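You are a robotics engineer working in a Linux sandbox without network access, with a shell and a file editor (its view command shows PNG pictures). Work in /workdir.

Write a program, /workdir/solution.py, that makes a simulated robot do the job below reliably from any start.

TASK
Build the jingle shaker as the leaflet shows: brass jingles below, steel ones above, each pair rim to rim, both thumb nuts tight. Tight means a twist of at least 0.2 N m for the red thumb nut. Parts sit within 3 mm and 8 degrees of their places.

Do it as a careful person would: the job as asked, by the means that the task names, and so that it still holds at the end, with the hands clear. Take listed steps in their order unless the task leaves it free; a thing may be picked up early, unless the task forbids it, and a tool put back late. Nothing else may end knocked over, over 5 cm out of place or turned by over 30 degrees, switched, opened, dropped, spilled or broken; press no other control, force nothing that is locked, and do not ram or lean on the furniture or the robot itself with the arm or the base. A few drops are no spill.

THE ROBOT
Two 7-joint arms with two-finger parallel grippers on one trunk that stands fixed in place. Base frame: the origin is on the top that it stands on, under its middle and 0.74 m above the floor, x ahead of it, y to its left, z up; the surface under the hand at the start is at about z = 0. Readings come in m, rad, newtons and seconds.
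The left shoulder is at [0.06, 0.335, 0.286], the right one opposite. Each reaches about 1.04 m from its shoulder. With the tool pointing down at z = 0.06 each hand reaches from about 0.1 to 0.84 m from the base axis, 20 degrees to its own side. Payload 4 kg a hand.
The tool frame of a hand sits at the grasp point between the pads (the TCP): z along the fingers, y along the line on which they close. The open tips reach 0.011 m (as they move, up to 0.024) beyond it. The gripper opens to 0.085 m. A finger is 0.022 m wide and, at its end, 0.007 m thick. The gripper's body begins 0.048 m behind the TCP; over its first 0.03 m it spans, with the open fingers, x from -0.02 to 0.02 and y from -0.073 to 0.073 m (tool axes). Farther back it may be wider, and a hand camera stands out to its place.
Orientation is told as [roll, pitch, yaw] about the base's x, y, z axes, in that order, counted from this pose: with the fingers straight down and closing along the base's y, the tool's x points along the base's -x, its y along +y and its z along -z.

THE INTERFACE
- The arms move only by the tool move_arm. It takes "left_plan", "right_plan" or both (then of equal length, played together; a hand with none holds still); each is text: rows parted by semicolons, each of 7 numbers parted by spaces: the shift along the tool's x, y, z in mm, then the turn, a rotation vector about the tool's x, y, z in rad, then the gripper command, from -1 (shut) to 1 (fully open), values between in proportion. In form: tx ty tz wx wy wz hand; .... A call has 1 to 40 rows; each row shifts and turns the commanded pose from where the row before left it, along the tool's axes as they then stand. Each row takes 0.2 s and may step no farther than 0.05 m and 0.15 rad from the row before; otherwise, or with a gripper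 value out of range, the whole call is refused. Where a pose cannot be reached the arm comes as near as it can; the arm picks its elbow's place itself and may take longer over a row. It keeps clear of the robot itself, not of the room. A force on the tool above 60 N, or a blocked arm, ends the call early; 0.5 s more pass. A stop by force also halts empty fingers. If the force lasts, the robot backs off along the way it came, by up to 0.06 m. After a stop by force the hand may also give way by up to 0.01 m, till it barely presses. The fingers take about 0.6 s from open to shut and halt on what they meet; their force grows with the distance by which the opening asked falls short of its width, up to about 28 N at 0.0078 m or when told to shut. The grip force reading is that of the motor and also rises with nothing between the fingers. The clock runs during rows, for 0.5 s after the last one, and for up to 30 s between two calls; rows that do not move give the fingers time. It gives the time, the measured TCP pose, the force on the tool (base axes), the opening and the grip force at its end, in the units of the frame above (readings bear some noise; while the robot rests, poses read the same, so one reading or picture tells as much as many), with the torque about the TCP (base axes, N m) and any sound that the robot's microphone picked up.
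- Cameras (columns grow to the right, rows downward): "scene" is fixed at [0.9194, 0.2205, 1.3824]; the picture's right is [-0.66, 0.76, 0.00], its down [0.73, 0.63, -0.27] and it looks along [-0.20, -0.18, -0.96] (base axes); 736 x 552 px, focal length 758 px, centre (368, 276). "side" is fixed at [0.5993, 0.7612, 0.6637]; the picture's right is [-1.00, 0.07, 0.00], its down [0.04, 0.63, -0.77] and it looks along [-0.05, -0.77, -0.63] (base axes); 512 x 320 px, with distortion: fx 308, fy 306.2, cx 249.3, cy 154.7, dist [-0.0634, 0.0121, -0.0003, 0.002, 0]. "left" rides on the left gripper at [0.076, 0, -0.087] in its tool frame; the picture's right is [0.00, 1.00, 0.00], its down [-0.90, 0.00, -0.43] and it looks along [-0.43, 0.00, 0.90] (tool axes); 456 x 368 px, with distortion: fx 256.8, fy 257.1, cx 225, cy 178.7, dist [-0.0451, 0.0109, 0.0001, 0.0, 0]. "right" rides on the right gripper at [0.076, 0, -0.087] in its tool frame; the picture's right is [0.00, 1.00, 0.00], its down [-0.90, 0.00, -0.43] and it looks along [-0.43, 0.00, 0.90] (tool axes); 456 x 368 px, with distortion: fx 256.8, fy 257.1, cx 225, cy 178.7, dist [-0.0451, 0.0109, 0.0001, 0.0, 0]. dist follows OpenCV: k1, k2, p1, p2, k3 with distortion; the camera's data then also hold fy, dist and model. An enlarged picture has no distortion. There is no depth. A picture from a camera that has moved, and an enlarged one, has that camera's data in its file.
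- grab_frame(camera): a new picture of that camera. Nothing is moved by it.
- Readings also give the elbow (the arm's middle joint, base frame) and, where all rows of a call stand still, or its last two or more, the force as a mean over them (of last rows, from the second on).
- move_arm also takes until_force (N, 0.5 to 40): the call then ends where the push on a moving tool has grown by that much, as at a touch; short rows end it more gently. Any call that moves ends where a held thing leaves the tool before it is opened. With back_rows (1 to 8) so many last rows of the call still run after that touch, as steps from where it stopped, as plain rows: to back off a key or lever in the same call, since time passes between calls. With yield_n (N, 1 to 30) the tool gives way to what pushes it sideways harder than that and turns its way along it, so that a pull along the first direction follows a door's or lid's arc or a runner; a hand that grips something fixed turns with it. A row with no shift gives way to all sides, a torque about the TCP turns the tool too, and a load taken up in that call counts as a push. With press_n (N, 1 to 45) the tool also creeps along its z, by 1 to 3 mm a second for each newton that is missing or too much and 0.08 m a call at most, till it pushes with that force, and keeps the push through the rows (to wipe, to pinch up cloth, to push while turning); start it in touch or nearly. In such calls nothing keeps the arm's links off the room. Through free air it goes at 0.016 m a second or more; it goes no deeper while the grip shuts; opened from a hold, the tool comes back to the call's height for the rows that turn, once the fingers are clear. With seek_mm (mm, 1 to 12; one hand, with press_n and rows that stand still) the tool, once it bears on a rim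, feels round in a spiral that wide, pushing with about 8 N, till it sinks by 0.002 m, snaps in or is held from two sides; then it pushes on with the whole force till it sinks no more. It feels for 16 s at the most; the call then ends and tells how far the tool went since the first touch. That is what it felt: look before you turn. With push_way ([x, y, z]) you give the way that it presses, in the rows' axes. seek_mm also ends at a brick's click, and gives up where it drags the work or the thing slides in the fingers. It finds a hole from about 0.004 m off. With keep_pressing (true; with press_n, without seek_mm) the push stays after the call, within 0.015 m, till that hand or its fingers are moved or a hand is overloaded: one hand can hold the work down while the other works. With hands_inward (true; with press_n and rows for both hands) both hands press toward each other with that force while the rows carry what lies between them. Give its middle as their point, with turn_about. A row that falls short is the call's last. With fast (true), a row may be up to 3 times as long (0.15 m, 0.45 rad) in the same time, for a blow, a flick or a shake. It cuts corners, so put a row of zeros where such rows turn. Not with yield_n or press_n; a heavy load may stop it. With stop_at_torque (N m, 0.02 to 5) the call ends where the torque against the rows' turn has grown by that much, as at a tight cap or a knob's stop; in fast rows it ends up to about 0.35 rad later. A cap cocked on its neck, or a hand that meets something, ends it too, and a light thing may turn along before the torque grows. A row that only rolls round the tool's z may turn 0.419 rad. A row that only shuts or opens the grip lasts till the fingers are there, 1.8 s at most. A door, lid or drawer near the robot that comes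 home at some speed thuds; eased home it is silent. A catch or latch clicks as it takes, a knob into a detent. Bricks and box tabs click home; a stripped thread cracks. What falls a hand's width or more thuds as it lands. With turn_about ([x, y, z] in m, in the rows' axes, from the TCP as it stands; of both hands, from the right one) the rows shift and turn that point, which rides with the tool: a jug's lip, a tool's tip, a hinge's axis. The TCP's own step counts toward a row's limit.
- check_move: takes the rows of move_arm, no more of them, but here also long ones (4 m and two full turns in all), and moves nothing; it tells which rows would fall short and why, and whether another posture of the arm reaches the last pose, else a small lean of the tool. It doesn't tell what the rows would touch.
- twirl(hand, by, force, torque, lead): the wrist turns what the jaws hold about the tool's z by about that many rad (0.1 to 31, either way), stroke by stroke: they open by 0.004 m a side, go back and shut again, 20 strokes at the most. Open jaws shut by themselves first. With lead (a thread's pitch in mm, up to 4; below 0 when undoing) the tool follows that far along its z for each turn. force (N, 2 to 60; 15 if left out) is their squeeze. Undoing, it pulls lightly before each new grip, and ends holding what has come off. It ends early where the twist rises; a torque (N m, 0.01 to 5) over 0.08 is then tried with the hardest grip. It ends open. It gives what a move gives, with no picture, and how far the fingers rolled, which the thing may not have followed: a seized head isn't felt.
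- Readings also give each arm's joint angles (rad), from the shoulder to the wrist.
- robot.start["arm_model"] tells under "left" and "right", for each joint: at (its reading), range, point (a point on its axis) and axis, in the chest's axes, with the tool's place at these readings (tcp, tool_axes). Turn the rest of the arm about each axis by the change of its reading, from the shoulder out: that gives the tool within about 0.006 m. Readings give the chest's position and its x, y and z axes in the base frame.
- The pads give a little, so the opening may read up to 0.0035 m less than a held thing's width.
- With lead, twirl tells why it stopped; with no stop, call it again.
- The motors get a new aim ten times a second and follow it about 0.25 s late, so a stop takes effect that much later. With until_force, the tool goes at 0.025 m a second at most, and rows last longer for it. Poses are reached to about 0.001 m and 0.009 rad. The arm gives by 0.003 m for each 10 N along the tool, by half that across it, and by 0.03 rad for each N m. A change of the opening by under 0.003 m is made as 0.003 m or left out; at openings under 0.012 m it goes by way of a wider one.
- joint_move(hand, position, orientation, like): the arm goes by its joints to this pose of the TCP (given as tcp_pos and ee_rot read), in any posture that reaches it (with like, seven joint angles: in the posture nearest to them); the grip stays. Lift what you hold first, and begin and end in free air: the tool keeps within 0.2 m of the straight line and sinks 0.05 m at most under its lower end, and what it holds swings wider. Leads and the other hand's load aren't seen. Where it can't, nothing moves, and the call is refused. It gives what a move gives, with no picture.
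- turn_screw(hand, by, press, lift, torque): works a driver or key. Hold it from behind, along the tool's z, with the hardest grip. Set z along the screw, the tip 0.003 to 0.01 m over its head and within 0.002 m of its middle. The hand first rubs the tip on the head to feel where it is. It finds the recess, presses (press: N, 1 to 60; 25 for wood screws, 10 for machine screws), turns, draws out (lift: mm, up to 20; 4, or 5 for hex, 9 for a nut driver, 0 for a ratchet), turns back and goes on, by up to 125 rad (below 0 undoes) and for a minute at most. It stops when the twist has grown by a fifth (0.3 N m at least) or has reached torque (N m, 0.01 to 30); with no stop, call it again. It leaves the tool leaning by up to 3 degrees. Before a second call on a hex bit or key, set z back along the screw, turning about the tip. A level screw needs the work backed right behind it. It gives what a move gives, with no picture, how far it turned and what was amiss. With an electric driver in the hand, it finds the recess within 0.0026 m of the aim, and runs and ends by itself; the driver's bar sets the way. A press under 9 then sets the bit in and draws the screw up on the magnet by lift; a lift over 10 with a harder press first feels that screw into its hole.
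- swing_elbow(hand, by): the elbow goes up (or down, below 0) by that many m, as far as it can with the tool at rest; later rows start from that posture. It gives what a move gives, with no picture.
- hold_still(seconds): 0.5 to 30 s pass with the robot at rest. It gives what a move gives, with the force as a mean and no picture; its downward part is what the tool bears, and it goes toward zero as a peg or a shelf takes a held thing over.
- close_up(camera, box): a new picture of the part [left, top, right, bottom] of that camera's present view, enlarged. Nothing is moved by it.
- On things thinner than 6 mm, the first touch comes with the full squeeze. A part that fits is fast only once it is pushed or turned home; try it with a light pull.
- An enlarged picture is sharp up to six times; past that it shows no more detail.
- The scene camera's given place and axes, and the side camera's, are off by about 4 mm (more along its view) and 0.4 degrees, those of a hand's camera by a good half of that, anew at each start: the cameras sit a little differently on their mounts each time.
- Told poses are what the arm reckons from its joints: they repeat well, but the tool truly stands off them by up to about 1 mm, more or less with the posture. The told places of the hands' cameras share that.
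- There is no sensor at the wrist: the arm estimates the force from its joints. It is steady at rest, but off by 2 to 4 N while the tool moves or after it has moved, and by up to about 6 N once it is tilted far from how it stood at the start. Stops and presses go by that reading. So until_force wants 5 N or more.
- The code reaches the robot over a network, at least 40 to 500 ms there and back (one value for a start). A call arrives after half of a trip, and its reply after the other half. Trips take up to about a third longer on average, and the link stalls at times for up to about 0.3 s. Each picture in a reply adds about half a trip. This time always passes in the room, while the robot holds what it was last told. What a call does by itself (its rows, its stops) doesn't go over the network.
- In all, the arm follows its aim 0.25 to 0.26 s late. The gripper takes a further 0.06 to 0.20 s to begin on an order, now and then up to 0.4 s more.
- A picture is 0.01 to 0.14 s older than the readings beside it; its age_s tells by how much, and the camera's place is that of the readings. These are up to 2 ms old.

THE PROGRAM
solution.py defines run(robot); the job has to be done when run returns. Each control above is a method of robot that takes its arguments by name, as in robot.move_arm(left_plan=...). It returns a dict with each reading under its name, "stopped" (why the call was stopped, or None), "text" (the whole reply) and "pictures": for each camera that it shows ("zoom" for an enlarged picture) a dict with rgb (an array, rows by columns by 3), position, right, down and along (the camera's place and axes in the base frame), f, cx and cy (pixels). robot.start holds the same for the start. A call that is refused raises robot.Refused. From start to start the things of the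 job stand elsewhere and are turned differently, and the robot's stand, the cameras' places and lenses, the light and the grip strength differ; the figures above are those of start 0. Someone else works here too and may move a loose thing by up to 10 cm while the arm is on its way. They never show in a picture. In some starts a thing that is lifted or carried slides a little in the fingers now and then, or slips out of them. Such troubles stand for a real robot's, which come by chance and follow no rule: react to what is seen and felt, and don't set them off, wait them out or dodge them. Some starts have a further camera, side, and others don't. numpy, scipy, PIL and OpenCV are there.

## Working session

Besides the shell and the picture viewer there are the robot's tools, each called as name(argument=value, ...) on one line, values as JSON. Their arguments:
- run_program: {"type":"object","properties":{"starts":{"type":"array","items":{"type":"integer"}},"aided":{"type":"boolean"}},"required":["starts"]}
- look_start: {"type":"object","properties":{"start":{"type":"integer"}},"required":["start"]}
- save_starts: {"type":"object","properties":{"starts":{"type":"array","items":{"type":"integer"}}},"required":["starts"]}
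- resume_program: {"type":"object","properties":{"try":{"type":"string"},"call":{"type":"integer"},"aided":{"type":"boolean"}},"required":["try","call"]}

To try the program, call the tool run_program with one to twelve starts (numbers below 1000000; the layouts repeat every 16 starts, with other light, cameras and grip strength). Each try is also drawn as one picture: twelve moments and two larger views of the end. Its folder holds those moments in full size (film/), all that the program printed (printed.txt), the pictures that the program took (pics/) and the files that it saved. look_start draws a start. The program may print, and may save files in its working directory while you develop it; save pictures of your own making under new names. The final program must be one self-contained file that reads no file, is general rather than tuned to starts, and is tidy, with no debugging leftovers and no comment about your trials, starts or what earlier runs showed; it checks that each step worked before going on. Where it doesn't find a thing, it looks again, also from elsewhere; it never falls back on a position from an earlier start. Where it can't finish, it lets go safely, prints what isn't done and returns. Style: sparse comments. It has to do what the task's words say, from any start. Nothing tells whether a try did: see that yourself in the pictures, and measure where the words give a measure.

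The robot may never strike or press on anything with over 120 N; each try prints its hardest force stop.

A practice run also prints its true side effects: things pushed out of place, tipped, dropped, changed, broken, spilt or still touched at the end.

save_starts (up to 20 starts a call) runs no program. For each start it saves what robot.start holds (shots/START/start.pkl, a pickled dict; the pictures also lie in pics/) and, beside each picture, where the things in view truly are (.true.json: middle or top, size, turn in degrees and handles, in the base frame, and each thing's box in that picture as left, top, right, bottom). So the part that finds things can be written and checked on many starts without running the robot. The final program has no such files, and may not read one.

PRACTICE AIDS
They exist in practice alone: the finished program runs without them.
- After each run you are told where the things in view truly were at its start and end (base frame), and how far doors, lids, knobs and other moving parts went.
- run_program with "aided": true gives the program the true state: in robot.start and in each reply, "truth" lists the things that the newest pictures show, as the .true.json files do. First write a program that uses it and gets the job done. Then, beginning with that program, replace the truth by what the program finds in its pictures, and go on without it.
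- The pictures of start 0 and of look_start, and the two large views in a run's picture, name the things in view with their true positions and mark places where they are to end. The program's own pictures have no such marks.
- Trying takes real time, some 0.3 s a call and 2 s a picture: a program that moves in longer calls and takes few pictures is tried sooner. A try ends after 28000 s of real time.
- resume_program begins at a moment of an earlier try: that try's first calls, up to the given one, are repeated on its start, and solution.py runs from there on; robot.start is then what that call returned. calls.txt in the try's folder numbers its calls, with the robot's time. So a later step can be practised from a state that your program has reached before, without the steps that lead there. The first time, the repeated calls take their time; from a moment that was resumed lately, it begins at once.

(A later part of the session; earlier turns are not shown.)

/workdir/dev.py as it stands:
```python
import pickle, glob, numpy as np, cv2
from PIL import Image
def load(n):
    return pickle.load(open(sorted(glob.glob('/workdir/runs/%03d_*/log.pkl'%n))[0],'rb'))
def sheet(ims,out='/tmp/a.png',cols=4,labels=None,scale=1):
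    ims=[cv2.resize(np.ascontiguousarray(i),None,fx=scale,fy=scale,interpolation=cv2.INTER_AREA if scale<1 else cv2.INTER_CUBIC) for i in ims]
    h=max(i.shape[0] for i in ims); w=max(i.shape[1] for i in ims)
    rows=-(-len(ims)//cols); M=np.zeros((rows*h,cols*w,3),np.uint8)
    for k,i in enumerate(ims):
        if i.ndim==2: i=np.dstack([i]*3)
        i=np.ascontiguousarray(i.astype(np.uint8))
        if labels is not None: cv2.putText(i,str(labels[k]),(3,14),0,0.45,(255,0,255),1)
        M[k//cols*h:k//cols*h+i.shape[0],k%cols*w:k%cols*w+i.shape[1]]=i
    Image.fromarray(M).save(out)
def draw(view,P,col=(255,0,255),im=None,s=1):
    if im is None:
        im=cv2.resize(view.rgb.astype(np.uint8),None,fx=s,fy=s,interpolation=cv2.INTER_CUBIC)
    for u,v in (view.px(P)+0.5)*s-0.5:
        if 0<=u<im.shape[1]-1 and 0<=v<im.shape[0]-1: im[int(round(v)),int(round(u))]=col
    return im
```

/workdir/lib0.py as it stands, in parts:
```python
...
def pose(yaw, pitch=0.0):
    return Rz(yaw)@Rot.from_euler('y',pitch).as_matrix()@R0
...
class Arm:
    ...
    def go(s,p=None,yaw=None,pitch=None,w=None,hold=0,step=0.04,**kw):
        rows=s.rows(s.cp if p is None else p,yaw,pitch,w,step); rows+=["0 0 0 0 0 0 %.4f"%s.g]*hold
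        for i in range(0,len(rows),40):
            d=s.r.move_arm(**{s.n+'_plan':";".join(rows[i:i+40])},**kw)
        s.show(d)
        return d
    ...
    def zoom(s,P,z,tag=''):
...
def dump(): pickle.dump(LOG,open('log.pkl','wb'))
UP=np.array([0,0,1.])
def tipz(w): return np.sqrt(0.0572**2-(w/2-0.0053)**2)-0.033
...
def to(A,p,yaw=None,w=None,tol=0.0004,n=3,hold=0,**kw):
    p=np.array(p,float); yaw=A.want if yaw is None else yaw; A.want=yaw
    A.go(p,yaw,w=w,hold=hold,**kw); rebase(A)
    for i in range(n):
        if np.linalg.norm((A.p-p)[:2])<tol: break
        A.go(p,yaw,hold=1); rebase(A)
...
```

```bash
cd /workdir && head -c 900 shots/1/pics/000_scene.true.json; python3 -c "
import json,numpy as np
np.set_printoptions(suppress=True,linewidth=200,precision=2)
for s in [0,1,2,3,4,5,6,7,8,9,10,11,12,13,14,15,16,18,26,28,42,1002,50010]:
    T=json.load(open('shots/%d/pics/000_scene.true.json'%s))
    T=T['things'] if isinstance(T,dict) else T
    f=[t for t in T if 'frame' in t['name']][0]
    key=[k for k in f if k in('middle','centre','center')][0]
    a=np.radians([v for k,v in f.items() if 'turn' in k or 'yaw' in k][0]); u=np.array([np.cos(a),np.sin(a)]); c=np.array(f[key][:2])-0.045*u
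    P=np.array([c+k*u for k in (-0.108,-0.056,0,0.056,0.108)])
    J=np.array([t[key][:2] for t in T if 'jingle' in t['name']])
    print(s,c,round(np.degrees(a)),'L',np.linalg.norm(P-[0.06,0.335],axis=1),'R',np.linalg.norm(P-[0.06,-0.335],axis=1),'J',np.linalg.norm(J-[0.06,-0.335],axis=1).max().round(2),[np.round(t[key],2).tolist() for t in T if 'spacer' in t['name']])
"
```

```text
{"time_s": 0.0, "things": [{"name": "shaker frame", "centre": [0.494, -0.003, 0.051], "size": [0.34, 0.046, 0.101], "yaw": -160.0, "tilt": 0, "foot_top_z": [0.0, 0.101], "box": [426, 190, 501, 377]}, {"name": "brass jingle", "centre": [0.649, -0.476, 0.025], "size": [0.044, 0.044, 0.006], "yaw": 172.0, "tilt": 0, "foot_top_z": [0.022, 0.028], "box": [187, 172, 212, 195]}, {"name": "brass jingle", "centre": [0.66, -0.401, 0.025], "size": [0.044, 0.044, 0.006], "yaw": 172.0, "tilt": 0, "foot_top_z": [0.022, 0.028], "box": [214, 200, 240, 223]}, {"name": "brass jingle", "centre": [0.671, -0.326, 0.025], "size": [0.044, 0.044, 0.006], "yaw": 172.0, "tilt": 0, "foot_top_z": [0.022, 0.028], "box": [242, 229, 268, 253]}, {"name": "brass jingle", "centre": [0.574, -0.465, 0.021], "size": [0.044, 0.044, 0.006], "yaw": 172.0, "tilt": 180, "foot_top_z": [0.019, 0.024], "box": [221, 148, 246, 170]},0 [ 0.5  -0.02] -34 L [0.46 0.51 0.56 0.62 0.67] R [0.51 0.52 0.54 0.56 0.58] J 0.64 [[0.55, 0.11, 0.01], [0.62, 0.26, 0.02]]
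1 [0.54 0.01] -160 L [0.64 0.61 0.58 0.54 0.52] R [0.69 0.64 0.59 0.54 0.49] J 0.61 [[0.6, 0.18, 0.02], [0.67, 0.23, 0.02]]
2 [ 0.49 -0.09] 93 L [0.69 0.65 0.61 0.57 0.53] R [0.46 0.47 0.49 0.52 0.55] J 0.62 [[0.65, 0.06, 0.01], [0.7, 0.34, 0.01]]
3 [ 0.5  -0.07] 171 L [0.69 0.64 0.6  0.55 0.51] R [0.6  0.56 0.52 0.47 0.44] J 0.54 [[0.59, 0.11, 0.01], [0.66, 0.22, 0.02]]
4 [ 0.52 -0.09] 3 L [0.55 0.58 0.62 0.66 0.7 ] R [0.42 0.47 0.52 0.57 0.62] J 0.63 [[0.63, 0.04, 0.01], [0.7, 0.19, 0.02]]
5 [ 0.52 -0.14] -175 L [0.74 0.7  0.67 0.63 0.6 ] R [0.6  0.55 0.5  0.45 0.4 ] J 0.6 [[0.56, 0.16, 0.02], [0.66, 0.23, 0.02]]
6 [ 0.42 -0.09] 32 L [0.55 0.55 0.55 0.56 0.58] R [0.33 0.38 0.44 0.49 0.55] J 0.55 [[0.62, 0.08, 0.01], [0.63, 0.17, 0.02]]
7 [ 0.49 -0.01] -70 L [0.46 0.5  0.55 0.6  0.65] R [0.58 0.56 0.54 0.52 0.52] J 0.6 [[0.51, 0.18, 0.02], [0.69, 0.24, 0.01]]
8 [ 0.49 -0.02] -15 L [0.46 0.51 0.56 0.61 0.66] R [0.48 0.5  0.54 0.57 0.61] J 0.65 [[0.53, 0.18, 0.01], [0.63, 0.29, 0.02]]
9 [ 0.49 -0.02] -147 L [0.6  0.58 0.56 0.55 0.54] R [0.64 0.59 0.54 0.48 0.43] J 0.58 [[0.56, 0.13, 0.01], [0.66, 0.26, 0.02]]
10 [0.47 0.06] -147 L [0.55 0.52 0.49 0.47 0.46] R [0.68 0.63 0.57 0.52 0.47] J 0.8 [[0.39, 0.22, 0.01], [0.37, 0.28, 0.02]]
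11 [ 0.51 -0.06] -7 L [0.51 0.55 0.6  0.64 0.69] R [0.45 0.48 0.53 0.57 0.61] J 0.62 [[0.63, 0.0, 0.01], [0.7, 0.18, 0.02]]
12 [ 0.5  -0.17] 173 L [0.75 0.71 0.67 0.63 0.59] R [0.57 0.52 0.47 0.42 0.38] J 0.57 [[0.63, 0.08, 0.01], [0.7, 0.19, 0.01]]
13 [ 0.51 -0.1 ] -167 L [0.69 0.66 0.63 0.6  0.58] R [0.62 0.57 0.51 0.46 0.41] J 0.59 [[0.65, 0.02, 0.01], [0.63, 0.23, 0.02]]
14 [0.49 0.02] 9 L [0.47 0.5  0.54 0.58 0.62] R [0.47 0.51 0.56 0.61 0.66] J 0.62 [[0.62, 0.14, 0.01], [0.68, 0.29, 0.01]]
15 [ 0.56 -0.05] 168 L [0.73 0.68 0.63 0.58 0.53] R [0.66 0.61 0.57 0.53 0.5 ] J 0.61 [[0.58, 0.09, 0.01], [0.68, 0.15, 0.02]]
16 [ 0.5  -0.02] -34 L [0.46 0.51 0.56 0.62 0.67] R [0.51 0.52 0.54 0.56 0.58] J 0.64 [[0.55, 0.11, 0.01], [0.62, 0.26, 0.02]]
18 [ 0.49 -0.09] 93 L [0.69 0.65 0.61 0.57 0.53] R [0.46 0.47 0.49 0.52 0.55] J 0.62 [[0.65, 0.06, 0.01], [0.7, 0.34, 0.01]]
26 [0.47 0.06] -147 L [0.55 0.52 0.49 0.47 0.46] R [0.68 0.63 0.57 0.52 0.47] J 0.8 [[0.39, 0.22, 0.01], [0.37, 0.28, 0.02]]
28 [ 0.5  -0.17] 173 L [0.75 0.71 0.67 0.63 0.59] R [0.57 0.52 0.47 0.42 0.38] J 0.57 [[0.63, 0.08, 0.01], [0.7, 0.19, 0.01]]
42 [0.47 0.06] -147 L [0.55 0.52 0.49 0.47 0.46] R [0.68 0.63 0.57 0.52 0.47] J 0.8 [[0.39, 0.22, 0.01], [0.37, 0.28, 0.02]]
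1002 [0.47 0.06] -147 L [0.55 0.52 0.49 0.47 0.46] R [0.68 0.63 0.57 0.52 0.47] J 0.8 [[0.39, 0.22, 0.01], [0.37, 0.28, 0.02]]
50010 [0.47 0.06] -147 L [0.55 0.52 0.49 0.47 0.46] R [0.68 0.63 0.57 0.52 0.47] J 0.8 [[0.39, 0.22, 0.01], [0.37, 0.28, 0.02]]
```

```bash
cd /workdir && cat lib0.py > solution.py && cat >> solution.py <<'EOF'
def run(robot):
    L=Arm(robot,'left'); R=Arm(robot,'right')
    L.go([0.4,0.4,0.3])
    for J,T,rim in (([0.4628,-0.2748,0.0195],[0.36,-0.2,0],0.0005),([0.5386,-0.2714,0.0274],[0.36,-0.1,0],0.0055)):
        J=np.array(J); T=np.array(T)
        dz=tipz(0.044)-0.004
        to(R,J+UP*0.08,-2.0,w=0.056,n=0); to(R,J+UP*dz,n=2); R.go(w=0,hold=3)
        R.go(R.cp+UP*0.02,step=0.005); R.go([*R.cp[:2],0.08]); to(R,T+UP*0.06,n=1)
        to(R,T+UP*(tipz(0.044)+max(0.001,rim-0.003)),n=1); R.go(w=0.056,hold=3); R.zoom(T,2.5,'put'); R.go(R.cp+UP*0.04); R.zoom(T,3,'lying')
        for h in (0.002,0.0008,0.0,-0.001,-0.002):
            print('try',h)
            R.go(w=0.05,hold=2); to(R,T+UP*(tipz(0.044)+h+0.005),n=1);  R.go(T+UP*(tipz(0.044)+h),step=0.002,hold=3); R.go(w=0.03,hold=4); R.zoom(T,2.5,'grip %g'%h)
            R.go(R.cp+UP*0.02,step=0.005,hold=1); R.zoom(T+UP*0.02,2.5,'lift')
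            if R.w>0.04: break
        if R.w>0.04: R.go(R.cp-UP*0.018,step=0.005)
        R.go(w=0.056,hold=2); R.go(R.cp+UP*0.06)
    dump()
EOF
```

```text
(no output)
```

run_program(starts=[0])

```text
start 0: the program ran to its end; ended at 98 s after 80 calls; force stops 0; side effects: none; picture: runs/010_start0/film.png
truly, at the start (base frame, m): shaker frame middle [0.533, -0.049, 0.051], turned -34.0 degrees; brass jingle middle [0.696, -0.418, 0.025], turned -178.0 degrees; brass jingle middle [0.693, -0.342, 0.025], turned -178.0 degrees; brass jingle middle [0.69, -0.266, 0.025], turned -178.0 degrees; brass jingle middle [0.62, -0.421, 0.021], turned -178.0 degrees; brass jingle middle [0.617, -0.345, 0.021], turned -178.0 degrees; brass jingle middle [0.614, -0.269, 0.021], turned -178.0 degrees; shaker spacer middle [0.548, 0.11, 0.013], turned 4.0 degrees; shaker spacer middle [0.622, 0.264, 0.022], turned -173.0 degrees; yellow shaker rail middle [0.506, 0.308, 0.026], turned -173.0 degrees; steel jingle middle [0.544, -0.424, 0.025], turned -178.0 degrees; steel jingle middle [0.541, -0.348, 0.025], turned -178.0 degrees; steel jingle middle [0.538, -0.272, 0.025], turned -178.0 degrees; steel jingle middle [0.468, -0.427, 0.021], turned -178.0 degrees; steel jingle middle [0.465, -0.351, 0.021], turned -178.0 degrees; steel jingle middle [0.462, -0.275, 0.021], turned -178.0 degrees
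truly, at the end (base frame, m): shaker frame middle [0.533, -0.049, 0.051], turned -34.0 degrees; brass jingle middle [0.696, -0.418, 0.025], turned -178.0 degrees; brass jingle middle [0.693, -0.342, 0.025], turned -178.0 degrees; brass jingle middle [0.69, -0.266, 0.025], turned -178.0 degrees; brass jingle middle [0.62, -0.421, 0.021], turned -178.0 degrees; brass jingle middle [0.617, -0.345, 0.021], turned -178.0 degrees; brass jingle middle [0.614, -0.269, 0.021], turned -178.0 degrees; shaker spacer middle [0.548, 0.11, 0.013], turned 4.0 degrees; shaker spacer middle [0.622, 0.264, 0.022], turned -173.0 degrees; yellow shaker rail middle [0.506, 0.308, 0.026], turned -173.0 degrees; steel jingle middle [0.544, -0.424, 0.025], turned -178.0 degrees; steel jingle middle [0.541, -0.348, 0.025], turned -178.0 degrees; steel jingle middle [0.36, -0.101, 0.003], turned -176.0 degrees; steel jingle middle [0.468, -0.427, 0.021], turned -178.0 degrees; steel jingle middle [0.465, -0.351, 0.021], turned -178.0 degrees; steel jingle middle [0.361, -0.199, 0.003], turned -176.0 degrees
.4  0.1] [ 2 -2  2] F [ 1.7 -0.2 -1.8] T [-0.11, 0.29, -0.14] w 0.0437 27.4 q [ 0.04  0.68 -0.12  1.7   0.1   0.77  0.94]  
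r t 79.4 p [ 0.3595 -0.1001  0.059 ] err [-0.5 -0.1 -1. ] [ 1 -2  3] F [ 3.1 -0.5  1.3] T [-0.08, 0.19, 0.03] w 0.0437 27.8 q [ 0.61  0.56 -0.06  2.07  0.07  0.51  0.42]  
r t 80.5 p [ 0.3604 -0.0995  0.0595] err [ 0.4  0.5 -0.5] [ 2 -1 -5] F [ 3.4 -0.4 -0.1] T [-0.11, 0.21, 0.01] w 0.0437 27.5 q [ 0.6   0.56 -0.06  2.06  0.07  0.52  0.42]  
r t 81.4 p [ 0.3603 -0.1001  0.024 ] err [ 0.3 -0.1 -0.2] [ 2 -1 -5] F [1.8 0.8 1.2] T [-0.29, 0.19, -0.1] w 0.0437 28.0 q [ 0.61  0.65 -0.05  2.09  0.08  0.4   0.41]  
r t 83.2 p [ 0.36   -0.1003  0.0242] err [-0.1 -0.3  0.1] [ 2 -1  4] F [ 1.1  0.9 -0.2] T [-0.35, 0.08, -0.12] w 0.0563 0.1 q [ 0.61  0.65 -0.06  2.09  0.08  0.41  0.42]  
r t 84.3 p [ 0.3602 -0.1     0.0645] err [0.1 0.  0.4] [ 2 -3  4] F [ 2.1 -0.1 -0.3] T [-0.04, 0.22, -0.1] w 0.0563 0.1 q [ 0.6   0.55 -0.07  2.07  0.08  0.52  0.42]  
try 0.002
r t 86.0 p [ 0.3602 -0.0998  0.064 ] err [ 0.1  0.2 -0.1] [ 3 -1  4] F [ 1.6 -0.7 -0.4] T [0.03, 0.18, -0.09] w 0.0504 0.0 q [ 0.6   0.55 -0.07  2.06  0.08  0.53  0.42]  
r t 87.0 p [ 0.3596 -0.1002  0.0279] err [-0.4 -0.2 -0.8] [ 2 -1  3] F [0.4 1.1 1.2] T [-0.24, 0.05, -0.02] w 0.0504 0.1 q [ 0.61  0.64 -0.06  2.09  0.09  0.42  0.41]  
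r t 88.1 p [ 0.3598 -0.0994  0.0283] err [-0.2  0.6 -0.4] [ 2 -3  3] F [1.1 0.2 1.5] T [-0.11, 0.16, -0.02] w 0.0504 0.0 q [ 0.61  0.64 -0.06  2.09  0.09  0.42  0.41]  
r t 89.9 p [ 0.36   -0.0998  0.0239] err [0.  0.2 0.2] [ 2 -1  2] F [1.8 1.7 2.4] T [-0.34, 0.22, -0.06] w 0.0504 0.2 q [ 0.61  0.65 -0.06  2.09  0.09  0.41  0.41]  
r t 91.8 p [ 0.36   -0.0997  0.0241] err [0.  0.3 0.4] [ 2 -3  2] F [1.5 1.9 2.9] T [-0.36, 0.19, -0.05] w 0.0437 27.6 q [ 0.61  0.65 -0.06  2.09  0.09  0.41  0.41]  
r t 93.9 p [ 0.3603 -0.0998  0.0441] err [0.3 0.2 0.4] [ 2 -3  2] F [ 2.  -2.4 -2.1] T [0.24, 0.33, -0.18] w 0.0437 27.7 q [ 0.6   0.6  -0.07  2.08  0.09  0.46  0.41]  
r t 95.6 p [ 0.3601 -0.0996  0.026 ] err [0.1 0.4 0.3] [ 2 -1  2] F [ 2.5 -0.3 -0.9] T [-0.13, 0.33, 0.01] w 0.0437 27.4 q [ 0.61  0.64 -0.06  2.09  0.09  0.41  0.41]  
r t 97.0 p [ 0.3602 -0.0996  0.0261] err [0.2 0.4 0.4] [ 2 -1  2] F [ 2.3 -0.1 -0.6] T [-0.15, 0.31, 0.01] w 0.0563 0.1 q [ 0.61  0.64 -0.06  2.09  0.09  0.41  0.41]  
r t 98.1 p [ 0.36   -0.0999  0.0864] err [0.  0.1 0.7] [ 2 -3  2] F [1.3 0.6 0.2] T [-0.19, 0.22, -0.1] w 0.0563 0.1 q [ 0.58  0.5  -0.09  2.05  0.08  0.59  0.42]
```

```bash
cd /workdir && cat runs/010_start0/printed.txt | cut -c1-130 | sed -n 8,48p; python3 -c "
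from dev import *
L=load(10)
sheet([p['rgb'] for p in L],cols=6,labels=[p['tag'] for p in L],scale=0.7)
"
```

```text
r t 13.9 p [ 0.3597 -0.2005  0.0608] err [-0.3 -0.5  0.8] [ 1 -3  2] F [1.1 0.8 0.9] T [-0.14, 0.11, 0.03] w 0.0437 27.7 q [ 0.34 
r t 14.9 p [ 0.3595 -0.2002  0.0606] err [-0.5 -0.2  0.6] [ 2 -1  2] F [1.5 0.5 1. ] T [-0.11, 0.18, 0.05] w 0.0437 27.6 q [ 0.33 
r t 15.8 p [ 0.3594 -0.2     0.0222] err [-0.6  0.  -0.5] [ 2 -1  2] F [-0.5  0.1 -0.8] T [-0.29, -0.13, -0.01] w 0.0437 27.3 q [ 
r t 16.9 p [ 0.3597 -0.2     0.0227] err [-0.3  0.  -0. ] [ 2 -1  2] F [-0.2  0.3 -0.7] T [-0.32, -0.07, -0.02] w 0.0437 27.9 q [ 
r t 18.6 p [ 0.3607 -0.1995  0.0226] err [ 0.8  0.5 -0.1] [ 2 -1  1] F [-0.4  0.3 -1. ] T [-0.37, -0.13, -0.04] w 0.0563 0.1 q [ 0
r t 19.9 p [ 0.3605 -0.1996  0.0637] err [0.6 0.4 1. ] [ 2 -1  3] F [ 0.9  0.2 -1.1] T [-0.13, 0.15, -0.14] w 0.0563 0.0 q [ 0.35 
try 0.002
r t 21.6 p [ 0.3604 -0.1995  0.0632] err [0.5 0.5 0.5] [ 2 -1  1] F [ 1.1  0.5 -0.9] T [-0.16, 0.17, -0.12] w 0.0504 0.0 q [ 0.35 
r t 22.4 p [ 0.3602 -0.1999  0.0288] err [0.2 0.1 0.1] [3 1 2] F [0.3 0.  0.5] T [-0.07, 0.02, 0.04] w 0.0504 0.1 q [ 0.36  0.58 -
r t 24.3 p [ 0.3602 -0.2001  0.0241] err [ 0.2 -0.1  0.4] [ 2 -1  1] F [ 1.3  0.4 -0.1] T [-0.2, 0.14, 0.08] w 0.0504 0.1 q [ 0.36
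r t 26.4 p [ 0.3603 -0.1997  0.0256] err [0.3 0.3 1.9] [ 2 -1 -8] F [0.8 0.5 3.2] T [-0.24, 0.11, -0.03] w 0.0305 0.1 q [ 0.37  0.
r t 28.4 p [ 0.3606 -0.1996  0.0441] err [0.6 0.4 0.4] [ 2 -1 -8] F [ 0.6  1.2 -0.2] T [-0.4, 0.03, -0.23] w 0.0305 0.0 q [ 0.36  
try 0.0008
r t 30.3 p [ 0.3604 -0.1997  0.0439] err [0.4 0.3 0.2] [ 2 -1 -8] F [ 0.5  1.2 -0.3] T [-0.4, 0.02, -0.23] w 0.0504 0.1 q [ 0.36  
r t 31.1 p [ 0.36   -0.1999  0.0277] err [0.  0.1 0.2] [ 1  2 -7] F [-0.1  1.2  0.1] T [-0.39, -0.04, 0.02] w 0.0504 0.1 q [ 0.36 
r t 33.0 p [ 0.36   -0.1996  0.0228] err [0.  0.4 0.3] [ 2 -1 -5] F [1.  1.1 1.5] T [-0.32, 0.11, 0.09] w 0.0504 0.1 q [ 0.37  0.6
r t 35.4 p [ 0.3614 -0.1993  0.0255] err [1.4 0.7 3. ] [ 0  0 -3] F [1.3 0.8 7.3] T [-0.15, 0.14, 0.0] w 0.0305 0.3 q [ 0.37  0.59
r t 37.3 p [ 0.3602 -0.1991  0.0428] err [0.2 0.9 0.3] [-2  3 -5] F [ 2.2  0.5 -2. ] T [-0.15, 0.34, -0.18] w 0.0305 0.0 q [ 0.36 
try 0.0
r t 39.3 p [ 0.36   -0.1992  0.0426] err [0.  0.8 0.1] [-2  3 -5] F [ 2.3  0.5 -2. ] T [-0.15, 0.36, -0.18] w 0.0504 0.0 q [ 0.36 
r t 40.1 p [ 0.3598 -0.1992  0.027 ] err [-0.2  0.8  0.3] [-2  3  3] F [0.6 1.2 0.5] T [-0.29, 0.23, 0.03] w 0.0504 0.1 q [ 0.37  
r t 41.2 p [ 0.3607 -0.1999  0.0272] err [0.7 0.1 0.5] [-1  0  1] F [0.2 1.4 0.2] T [-0.33, 0.19, 0.0] w 0.0504 0.0 q [ 0.36  0.59
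r t 43.1 p [ 0.3602 -0.2003  0.0217] err [ 0.2 -0.3 -0. ] [-2  3  1] F [1.8 0.3 0.7] T [-0.06, 0.28, 0.05] w 0.0504 0.1 q [ 0.37  
r t 44.8 p [ 0.361  -0.1996  0.0266] err [1.  0.4 4.9] [ 2 -3  1] F [ 0.7 -1.8  2.6] T [0.16, 0.01, 0.02] w 0.03 0.0 q [ 0.36  0.5
r t 46.9 p [ 0.361  -0.1997  0.0461] err [1.  0.3 4.4] [ 2 -3  3] F [ 2.4  0.4 -1.1] T [-0.2, 0.44, -0.11] w 0.03 0.1 q [ 0.35  0.
try -0.001
r t 48.8 p [ 0.3609 -0.1997  0.046 ] err [0.9 0.3 4.3] [ 1 -3  3] F [ 2.7  0.3 -1. ] T [-0.19, 0.48, -0.11] w 0.0501 0.0 q [ 0.35 
r t 49.6 p [ 0.361  -0.1996  0.0298] err [1.  0.4 4.1] [ 1 -3  3] F [1.  0.2 0.6] T [-0.18, 0.19, 0.03] w 0.0501 0.0 q [ 0.36  0.5
r t 50.7 p [ 0.3602 -0.2002  0.0287] err [ 0.2 -0.2  3. ] [ 1 -3  3] F [0.4 0.2 2.1] T [-0.14, 0.05, 0.02] w 0.0501 0.0 q [ 0.36  
r t 52.7 p [ 0.3604 -0.2002  0.023 ] err [ 0.4 -0.2  2.3] [ 1 -3  2] F [ 1.  -0.9  1.5] T [0.03, 0.09, 0.11] w 0.0501 0.0 q [ 0.36
r t 54.6 p [ 0.3608 -0.1998  0.0254] err [0.8 0.2 4.7] [ 1 -5  2] F [ 0.1 -0.8  6.7] T [-0.05, 0.04, -0.03] w 0.0308 1.0 q [ 0.36 
r t 56.7 p [ 0.3606 -0.2     0.0427] err [0.6 0.  2. ] [ 2 -3  2] F [ 1.4 -0.4 -1. ] T [-0.08, 0.13, -0.06] w 0.03 0.0 q [ 0.35  0
try -0.002
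r t 58.4 p [ 0.3605 -0.2001  0.0425] err [ 0.5 -0.1  1.8] [ 1 -3  2] F [ 1.2 -0.3 -1.1] T [-0.1, 0.1, -0.07] w 0.0501 0.0 q [ 0.35
r t 59.3 p [ 0.3599 -0.1996  0.0263] err [-0.1  0.4  1.6] [ 1 -3  3] F [0.5 0.2 0. ] T [-0.13, 0.02, 0.01] w 0.0501 0.1 q [ 0.36  
r t 60.3 p [ 0.3605 -0.1996  0.0264] err [0.5 0.4 1.7] [ 1 -3  3] F [0.6 0.2 0.1] T [-0.13, 0.02, 0.01] w 0.0501 0.1 q [ 0.36  0.5
r t 62.2 p [ 0.36   -0.1999  0.0204] err [0.  0.1 0.7] [ 1 -3  2] F [ 2.3 -0.2  0.6] T [-0.06, 0.25, 0.16] w 0.0504 0.0 q [ 0.36  
r t 64.0 p [ 0.3604 -0.1997  0.026 ] err [0.4 0.3 6.3] [ 4 -4  4] F [-1.3  2.4 14.6] T [-0.36, 0.24, -0.09] w 0.028 5.5 q [ 0.36  
r t 65.4 p [ 0.3597 -0.2001  0.033 ] err [-0.3 -0.1 -6.7] [ 2 -1  2] F [ 1.8  2.  -1.2] T [-0.36, 0.19, -0.14] w 0.0297 0.1 q [ 0.
r t 67.1 p [ 0.3599 -0.2001  0.0329] err [-0.1 -0.1 -6.8] [ 2 -1  2] F [ 1.7  1.9 -1.2] T [-0.36, 0.17, -0.15] w 0.0568 0.0 q [ 0.
r t 68.2 p [ 0.3594 -0.2002  0.0938] err [-0.6 -0.2 -5.9] [ 2 -3  2] F [ 1.4  0.2 -2.5] T [-0.25, 0.21, -0.09] w 0.0568 0.0 q [ 0.
```

View /tmp/a.png

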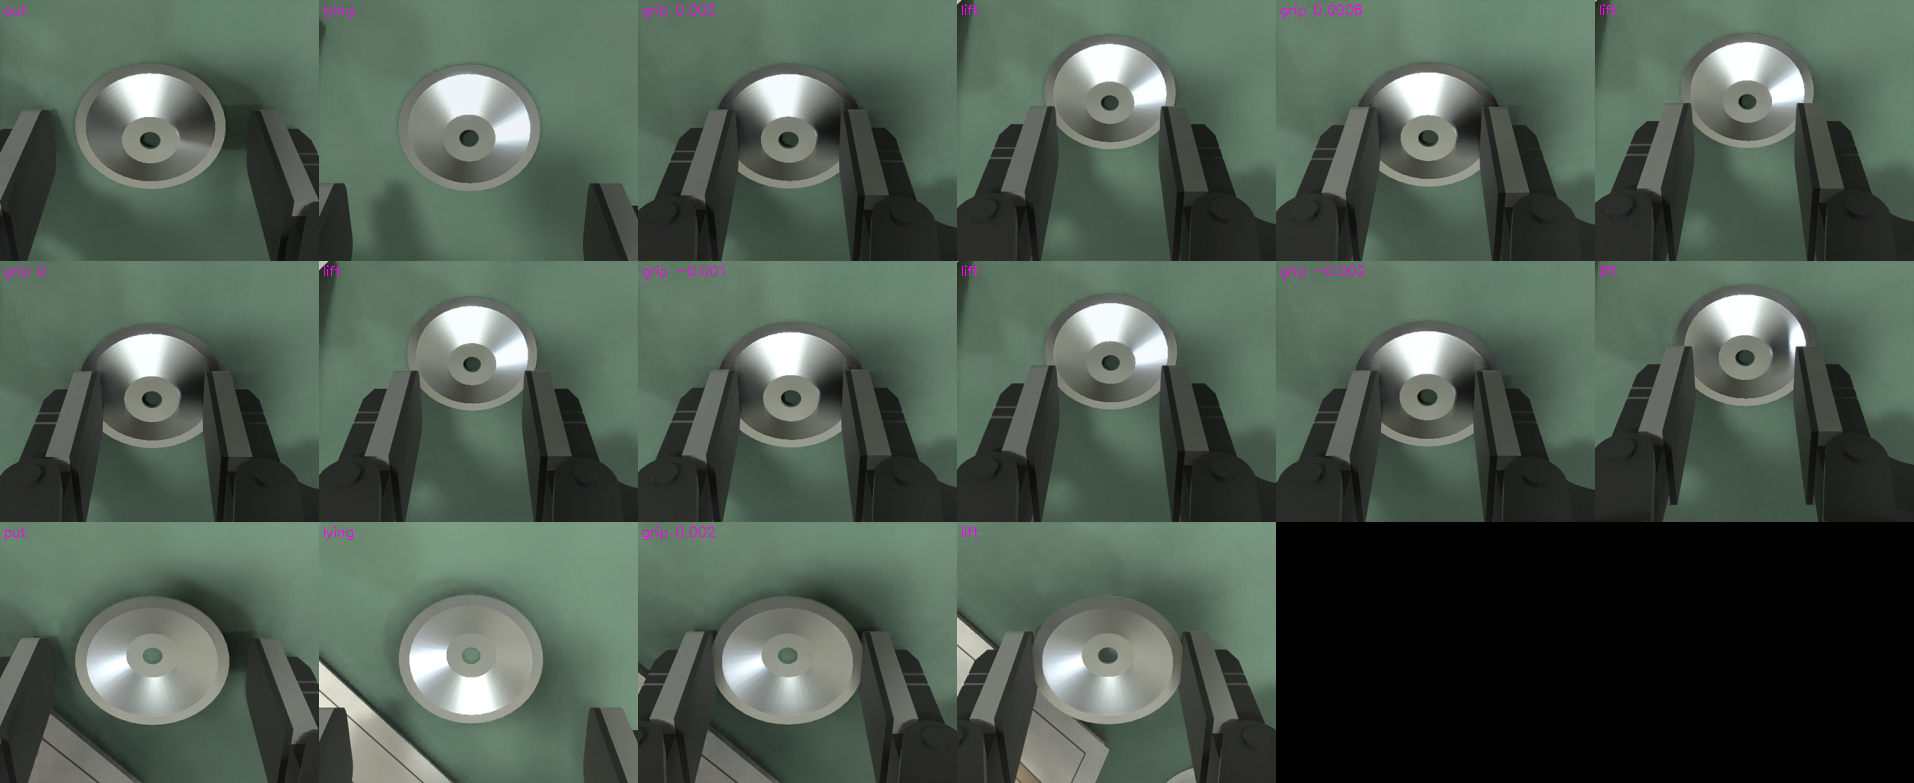

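```bash
cd /workdir && head -30 runs/010_start0/calls.txt | tr '\n' ';'; cat lib0.py > solution.py && cat >> solution.py <<'EOF'
def run(robot):
    R=Arm(robot,'right'); R.yaw=-2.0; R.g=0.3; R.want=-2.0
    T=np.array([0.3603,-0.1998,0])
    def sync(): R.cp=R.p.copy()
    for pitch,h in ((0,-0.003),(0,-0.006),(0,-0.010),(0.25,-0.002),(0.25,-0.006),(0.6,-0.003),(0.6,-0.008)):
        print('try',pitch,h)
        R.go(T+UP*0.05,pitch=pitch,w=0.048,hold=2)
        Rm=pose(R.yaw,pitch); s=1 if Rm[2,0]<0 else -1
        P=T-Rm[:,2]*tipz(0.046)-(s*0.0105*Rm[:,0] if pitch else 0)
        R.go(P+UP*0.004,hold=2)
        R.go(P+UP*0.0,step=0.002,hold=2)
        R.go(P+UP*h,step=0.002,hold=3); R.go(w=0.035,hold=4); R.zoom(T,2.5,'grip %g %g'%(pitch,h))
        R.go(P+UP*0.02,step=0.005,hold=1); R.zoom(T+UP*0.02,2.5,'lift')
        if R.w>0.04:
            print('HELD'); R.go(P+UP*0.001,step=0.005); R.go(w=0.056,hold=2)
    dump()
EOF
```

```text
1 2.5 s move_arm;2 6.1 s move_arm;3 7.2 s move_arm;4 8.3 s move_arm;5 9.9 s move_arm;6 11.6 s move_arm;7 12.4 s move_arm;8 13.9 s move_arm;9 14.9 s move_arm;10 15.8 s move_arm;11 16.9 s move_arm;12 18.6 s move_arm;13 18.7 s close_up;14 19.9 s move_arm;15 20.0 s close_up;16 21.6 s move_arm;17 22.4 s move_arm;18 24.3 s move_arm;19 26.4 s move_arm;20 26.5 s close_up;21 28.4 s move_arm;22 28.8 s close_up;23 30.3 s move_arm;24 31.1 s move_arm;25 33.0 s move_arm;26 35.4 s move_arm;27 35.6 s close_up;28 37.3 s move_arm;29 37.5 s close_up;30 39.3 s move_arm;
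```

resume_program(try="010_start0", call=16)

```text
start 0: the program ran to its end; ended at 96 s after 56 calls; force stops 2, the hardest at 64 N; side effects: none; picture: runs/011_start0/film.png
truly, at the start (base frame, m): shaker frame middle [0.533, -0.049, 0.051], turned -34.0 degrees; brass jingle middle [0.696, -0.418, 0.025], turned -178.0 degrees; brass jingle middle [0.693, -0.342, 0.025], turned -178.0 degrees; brass jingle middle [0.69, -0.266, 0.025], turned -178.0 degrees; brass jingle middle [0.62, -0.421, 0.021], turned -178.0 degrees; brass jingle middle [0.617, -0.345, 0.021], turned -178.0 degrees; brass jingle middle [0.614, -0.269, 0.021], turned -178.0 degrees; shaker spacer middle [0.548, 0.11, 0.013], turned 4.0 degrees; shaker spacer middle [0.622, 0.264, 0.022], turned -173.0 degrees; yellow shaker rail middle [0.506, 0.308, 0.026], turned -173.0 degrees; steel jingle middle [0.544, -0.424, 0.025], turned -178.0 degrees; steel jingle middle [0.541, -0.348, 0.025], turned -178.0 degrees; steel jingle middle [0.538, -0.272, 0.025], turned -178.0 degrees; steel jingle middle [0.468, -0.427, 0.021], turned -178.0 degrees; steel jingle middle [0.465, -0.351, 0.021], turned -178.0 degrees; steel jingle middle [0.462, -0.275, 0.021], turned -178.0 degrees
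truly, at the end (base frame, m): 
 'hardest press of base, trunk or arm so far': '40 N', 'stops so far': '5, the hardest at 64 N'}
r t 85.9 p [ 0.3681 -0.2055  0.0809] err [ 9.2 -2.6 37.3] [-39 -24  17] F [ 0.  -0.7  0. ] T [-0.19, -0.09, -0.01] w 0.0347 0.1 q [-0.81  0.79 -1.01  2.52 -0.73 -0.19  1.97]  {'the right upper arm leant on something, up to 16 N': '', 'hardest press of base, trunk or arm so far': '40 N', 'stops so far': '5, the hardest at 64 N'}
try 0.6 -0.008
r t 87.4 p [ 0.369  -0.2024  0.087 ] err [ 8.7 -2.6 37. ] [-37 -26  16] F [-0.3  0.5  0.3] T [-0.26, -0.09, -0.13] w 0.0479 0.1 q [-0.81  0.76 -1.01  2.52 -0.74 -0.16  1.96]  {'hardest press of base, trunk or arm so far': '40 N', 'stops so far': '5, the hardest at 64 N'}
r t 88.7 p [ 0.3679 -0.2054  0.0653] err [ 9.  -2.5 37.7] [-37 -26  16] F [-1.4  0.9  1.3] T [-0.26, -0.16, -0.03] w 0.0479 0.1 q [-0.8   0.87 -1.    2.53 -0.69 -0.27  1.96]  {'hardest press of base, trunk or arm so far': '40 N', 'stops so far': '5, the hardest at 64 N'}
r t 90.2 p [ 0.3687 -0.206   0.0613] err [ 9.8 -3.1 37.7] [-37 -26  16] F [0.1 2.  2.7] T [-0.51, 0.03, 0.03] w 0.0479 0.0 q [-0.8   0.9  -1.01  2.53 -0.71 -0.3   1.99]  {'hardest press of base, trunk or arm so far': '40 N', 'stops so far': '5, the hardest at 64 N'}
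r t 91.5 p [ 0.371  -0.2084  0.0584] err [12.1 -5.5 42.8] [-48 -32  17] F [-1.5  2.  -0.1] T [-0.42, -0.28, -0.01] w 0.0479 0.1 q [-0.8   0.92 -1.01  2.53 -0.72 -0.32  2.01] stopped in row 4 (right hand): the arm was blocked (upper arm on something outside); the commanded pose is now the measured one {'the right upper arm leant on something, up to 51 N': '', 'hardest press of base, trunk or arm so far': '40 N', 'stops so far': '6, the hardest at 64 N', 'stopped in row 4 (right hand)': 'the arm was blocked (upper arm on something outside); the commanded pose is now the measured one'}
r t 93.3 p [ 0.3708 -0.2087  0.0583] err [11.9 -5.8 42.7] [-48 -32  17] F [-1.5  2.   0. ] T [-0.42, -0.27, -0.01] w 0.0347 0.0 q [-0.8   0.92 -1.01  2.53 -0.72 -0.32  2.01]  {'the right upper arm leant on something, up to 27 N': '', 'hardest press of base, trunk or arm so far': '40 N', 'stops so far': '6, the hardest at 64 N'}
r t 95.6 p [ 0.3704 -0.2078  0.0865] err [11.5 -4.9 42.9] [-48 -33  16] F [ 1.4  0.4 -0.8] T [-0.15, 0.07, 0.0] w 0.0347 0.0 q [-0.82  0.76 -1.02  2.52 -0.77 -0.17  2.  ]  {'the right upper arm leant on something, up to 17 N': '', 'hardest press of base, trunk or arm so far': '40 N', 'stops so far': '6, the hardest at 64 N'}
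```

```bash
cd /workdir && cat runs/011_start0/printed.txt | cut -c1-200 | head -46; python3 -c "
from dev import *
L=load(11)
sheet([p['rgb'] for p in L],cols=6,labels=[p['tag'] for p in L],scale=0.6)
"
```

```text
try 0 -0.003
r t 22.8 p [ 0.3604 -0.1994  0.0496] err [ 0.1  0.4 -0.4] [ 2 -1  2] F [ 0.  -0.4  0.3] T [0.02, -0.02, 0.07] w 0.0473 0.1 q [ 0.35  0.52 -0.06  2.23  0.08  0.39  0.65]  
r t 24.1 p [ 0.3598 -0.1994  0.0258] err [-0.5  0.4  0.4] [ 2 -1  2] F [ 1.6  0.9 -0.2] T [-0.26, 0.15, 0.01] w 0.0473 0.0 q [ 0.37  0.59 -0.05  2.25  0.09  0.3   0.64]  
r t 25.6 p [ 0.3598 -0.1993  0.0215] err [-0.5  0.5  0.1] [ 2 -1  2] F [1.  0.6 0.9] T [-0.14, 0.09, 0.03] w 0.0473 0.0 q [ 0.37  0.6  -0.05  2.25  0.09  0.29  0.64]  
r t 27.2 p [ 0.3602 -0.1994  0.021 ] err [-0.1  0.4  2.6] [0 0 2] F [-0.9 -0.3  6. ] T [-0.08, -0.04, -0.02] w 0.0473 0.4 q [ 0.37  0.61 -0.05  2.25  0.1   0.29  0.64]  
r t 30.1 p [ 0.3611 -0.1994  0.0237] err [0.8 0.4 5.3] [9 3 0] F [-1.   0.4 15.3] T [-0.17, 0.13, -0.15] w 0.0372 6.3 q [ 0.35  0.6  -0.06  2.25  0.09  0.3   0.65]  
r t 31.4 p [ 0.3595 -0.2     0.0309] err [ -0.8  -0.2 -10.5] [5 1 0] F [-0.4 -0.2 -2.1] T [-0.09, -0.05, -0.16] w 0.0353 0.6 q [ 0.35  0.58 -0.06  2.25  0.09  0.32  0.65] stopped in row 3 (right hand)
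try 0 -0.006
r t 32.9 p [ 0.3591 -0.2001  0.0396] err [ -1.2  -0.3 -10.4] [5 1 0] F [ 1.5  1.2 -1.6] T [-0.33, 0.17, -0.12] w 0.0484 0.1 q [ 0.35  0.55 -0.07  2.24  0.09  0.35  0.65]  
r t 34.8 p [ 0.3606 -0.2006  0.0215] err [ 0.3 -0.8 -3.9] [ 1 -3 -2] F [ 2.8 -1.9 15.6] T [-0.28, 0.41, -0.1] w 0.0451 3.9 q [ 0.37  0.6  -0.05  2.25  0.1   0.28  0.64]  
r t 36.8 p [ 0.3607 -0.2005  0.0212] err [ 0.4 -0.7 -0.2] [ 1 -3 -2] F [ 0.5 -1.4 26.6] T [-0.53, 0.36, -0.12] w 0.0468 6.5 q [ 0.36  0.61 -0.05  2.25  0.1   0.28  0.64]  
r t 39.9 p [ 0.3605 -0.2004  0.0186] err [ 0.2 -0.6  3.2] [ 2 -4 -2] F [-3.3 -1.5 37.9] T [-0.5, 0.45, -0.25] w 0.0557 14.6 q [ 0.37  0.61 -0.05  2.26  0.1   0.27  0.63]  
r t 41.2 p [ 0.3609 -0.1998  0.0249] err [0.6 0.  9.5] [2 5 1] F [ 1.3 -1.4 10. ] T [-0.09, 0.51, -0.1] w 0.0333 1.1 q [ 0.35  0.6  -0.06  2.24  0.1   0.31  0.64] stopped in row 1 (right hand): the fo
r t 43.5 p [ 0.361  -0.2006  0.0473] err [ 0.7 -0.8  5.9] [2 5 1] F [ 0.9 -0.7 -3. ] T [-0.01, 0.03, -0.11] w 0.0356 0.0 q [ 0.34  0.53 -0.08  2.23  0.1   0.38  0.65]  {'stops so far': '1, the hardest
try 0 -0.01
r t 44.9 p [ 0.3607 -0.2003  0.0557] err [ 0.4 -0.5  5.7] [2 5 1] F [1.5 0.6 1.7] T [-0.27, 0.08, -0.12] w 0.0484 0.2 q [ 0.34  0.51 -0.08  2.22  0.09  0.41  0.65]  {'stops so far': '1, the hardest at
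r t 46.2 p [ 0.3604 -0.201   0.0315] err [ 0.1 -1.2  6.1] [0 5 1] F [1.4 0.2 0.1] T [-0.16, 0.25, -0.05] w 0.0484 0.0 q [ 0.35  0.58 -0.07  2.24  0.11  0.33  0.64]  {'stops so far': '1, the hardest at
r t 47.7 p [ 0.3609 -0.2007  0.028 ] err [ 0.6 -0.9  6.6] [2 5 1] F [ 1.2 -0.3 -0.4] T [-0.13, 0.2, -0.05] w 0.0484 0.0 q [ 0.35  0.59 -0.07  2.24  0.11  0.32  0.64]  {'stops so far': '1, the hardest 
r t 49.9 p [ 0.3611 -0.2006  0.0208] err [ 0.8 -0.8  9.4] [1 2 2] F [1.7 0.6 8. ] T [-0.31, 0.33, -0.01] w 0.0487 0.3 q [ 0.36  0.61 -0.06  2.25  0.11  0.29  0.63]  {'stops so far': '1, the hardest at
r t 50.9 p [ 0.3614 -0.2001  0.0246] err [ 1.1 -0.3 13.2] [3 3 2] F [2.6 0.4 4.5] T [-0.15, 0.37, -0.2] w 0.0339 3.1 q [ 0.35  0.6  -0.06  2.24  0.11  0.3   0.63] stopped in row 1 (right hand): the fo
r t 52.2 p [ 0.3613 -0.2004  0.0349] err [ 1.  -0.6 -6.5] [2 4 2] F [ 2.3 -0.4 -0.8] T [-0.08, 0.24, -0.06] w 0.0361 0.2 q [ 0.35  0.57 -0.07  2.24  0.11  0.34  0.64] stopped in row 3 (right hand): th
try 0.25 -0.002
r t 53.9 p [ 0.3609 -0.2003  0.0437] err [ 0.6 -0.5 -6.3] [1 2 2] F [0.2 0.  0.6] T [-0.09, -0.03, -0.07] w 0.0479 0.0 q [-0.08  0.56 -0.38  2.4   0.07  0.06  0.84]  {'stops so far': '2, the hardest a
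r t 55.1 p [ 0.3625 -0.1968  0.0228] err [ 0.2 -1.4 -4.5] [-2  1  4] F [ 0.3 -1.2  7.1] T [-0.29, 0.16, -0.04] w 0.0479 0.3 q [-0.02  0.63 -0.33  2.4   0.08 -0.02  0.83]  {'stops so far': '2, the hard
r t 57.2 p [ 0.3635 -0.1969  0.0233] err [ 1.2 -1.5 -0. ] [-6  3  7] F [-1.2 -1.2 17.6] T [-0.3, 0.32, -0.11] w 0.0445 6.0 q [-0.02  0.63 -0.33  2.4   0.08 -0.    0.83]  {'stops so far': '2, the harde
r t 58.5 p [ 0.364  -0.1969  0.0234] err [ 1.7 -1.5  2.1] [-10   7   7] F [ 0.4 -0.5  0.7] T [-0.03, 0.06, -0.02] w 0.0445 0.7 q [-0.01  0.62 -0.32  2.39  0.08  0.01  0.83] stopped in row 2 (right han
r t 61.1 p [ 0.3644 -0.1969  0.0241] err [ 2.1 -1.5  2.8] [-4  7  8] F [2.7 0.2 4.1] T [-0.14, 0.39, 0.03] w 0.0423 1.9 q [-0.03  0.63 -0.34  2.39  0.08  0.01  0.83]  {'stops so far': '2, the hardest 
r t 62.5 p [ 0.3643 -0.1972  0.0371] err [ 2.  -1.8 -6.2] [-3  3  7] F [0.9 1.4 0.1] T [-0.28, 0.09, -0.2] w 0.0353 0.0 q [-0.05  0.59 -0.36  2.38  0.08  0.05  0.83] stopped in row 4 (right hand): the
try 0.25 -0.006
r t 64.0 p [ 0.3626 -0.2016  0.0436] err [ 2.3 -1.8 -6.4] [-2  5  8] F [ 0.8  1.5 -0.1] T [-0.21, 0.04, -0.15] w 0.0484 0.1 q [-0.08  0.56 -0.39  2.39  0.08  0.08  0.84]  {'stops so far': '2, the hard
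r t 65.8 p [ 0.3649 -0.1975  0.0228] err [ 2.6 -2.1 -4.5] [-9  2  7] F [2.8 0.2 6.8] T [-0.39, 0.46, 0.06] w 0.0487 0.6 q [-0.01  0.63 -0.32  2.39  0.08 -0.    0.83]  {'stops so far': '2, the hardest 
r t 67.8 p [ 0.3648 -0.1972  0.0233] err [ 2.5 -1.8 -0. ] [-7  1 10] F [ 1.7 -1.2 18.6] T [-0.29, 0.72, 0.12] w 0.0451 4.3 q [-0.02  0.63 -0.33  2.39  0.09 -0.    0.83]  {'stops so far': '2, the harde
r t 69.4 p [ 0.3646 -0.1969  0.0235] err [ 2.3 -1.5  6.2] [-5  2 10] F [-1.1 -0.3  4.9] T [-0.17, 0.18, -0.03] w 0.0445 0.5 q [-0.02  0.63 -0.33  2.39  0.09 -0.    0.83] stopped in row 2 (right hand):
r t 71.9 p [ 0.365  -0.1968  0.027 ] err [ 2.7 -1.4  9.7] [-9  2 16] F [ 0.2 -0.5  5.8] T [-0.2, 0.3, -0.06] w 0.0316 0.6 q [-0.02  0.61 -0.34  2.39  0.09  0.02  0.83] stopped in row 5 (right hand): t
r t 74.2 p [ 0.3652 -0.1968  0.0525] err [ 2.9 -1.4  9.2] [-7  1 16] F [ 0.7 -0.5 -0.5] T [0.09, 0.15, -0.11] w 0.0347 0.0 q [-0.07  0.54 -0.39  2.37  0.08  0.12  0.82]  {'stops so far': '2, the harde
try 0.6 -0.003
r t 76.1 p [ 0.3629 -0.2011  0.0595] err [ 2.6 -1.3  9.5] [-8  2 13] F [ 1.5 -0.4  0.4] T [-0.07, 0.19, -0.07] w 0.0479 0.0 q [-0.67  0.78 -0.76  2.53  0.28 -0.21  1.  ]  {'stops so far': '2, the hard
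r t 79.2 p [ 0.3652 -0.2027  0.0609] err [ 6.3  0.2 33.3] [-19  -7  14] F [-0.8  1.5  0.6] T [-0.32, -0.12, -0.18] w 0.0479 0.1 q [-0.8   0.91 -1.01  2.53 -0.71 -0.27  1.99] stopped in row 1 (right ha
r t 80.5 p [ 0.3674 -0.2048  0.0593] err [ 8.5 -1.9 35.7] [-30 -17  17] F [-0.1  1.7 -0.5] T [-0.25, -0.02, -0.18] w 0.0479 0.2 q [-0.8   0.91 -1.    2.53 -0.7  -0.29  1.98] stopped in row 4 (right ha
r t 82.0 p [ 0.3686 -0.2064  0.058 ] err [ 9.7 -3.5 37.4] [-37 -25  17] F [-1.1  1.1  1. ] T [-0.34, -0.12, -0.21] w 0.0479 0.0 q [-0.8   0.92 -1.    2.53 -0.69 -0.3   1.98] stopped in row 5 (right ha
r t 83.8 p [ 0.3685 -0.2066  0.0579] err [ 9.6 -3.7 37.3] [-37 -25  17] F [-0.6  1.1  1.1] T [-0.35, -0.04, -0.19] w 0.0347 0.0 q [-0.8   0.92 -1.    2.53 -0.69 -0.3   1.98]  {'the right upper arm lea
r t 85.9 p [ 0.3681 -0.2055  0.0809] err [ 9.2 -2.6 37.3] [-39 -24  17] F [ 0.  -0.7  0. ] T [-0.19, -0.09, -0.01] w 0.0347 0.1 q [-0.81  0.79 -1.01  2.52 -0.73 -0.19  1.97]  {'the right upper arm lea
try 0.6 -0.008
r t 87.4 p [ 0.369  -0.2024  0.087 ] err [ 8.7 -2.6 37. ] [-37 -26  16] F [-0.3  0.5  0.3] T [-0.26, -0.09, -0.13] w 0.0479 0.1 q [-0.81  0.76 -1.01  2.52 -0.74 -0.16  1.96]  {'hardest press of base, 
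r t 88.7 p [ 0.3679 -0.2054  0.0653] err [ 9.  -2.5 37.7] [-37 -26  16] F [-1.4  0.9  1.3] T [-0.26, -0.16, -0.03] w 0.0479 0.1 q [-0.8   0.87 -1.    2.53 -0.69 -0.27  1.96]  {'hardest press of base, 
r t 90.2 p [ 0.3687 -0.206   0.0613] err [ 9.8 -3.1 37.7] [-37 -26  16] F [0.1 2.  2.7] T [-0.51, 0.03, 0.03] w 0.0479 0.0 q [-0.8   0.9  -1.01  2.53 -0.71 -0.3   1.99]  {'hardest press of base, trunk
```

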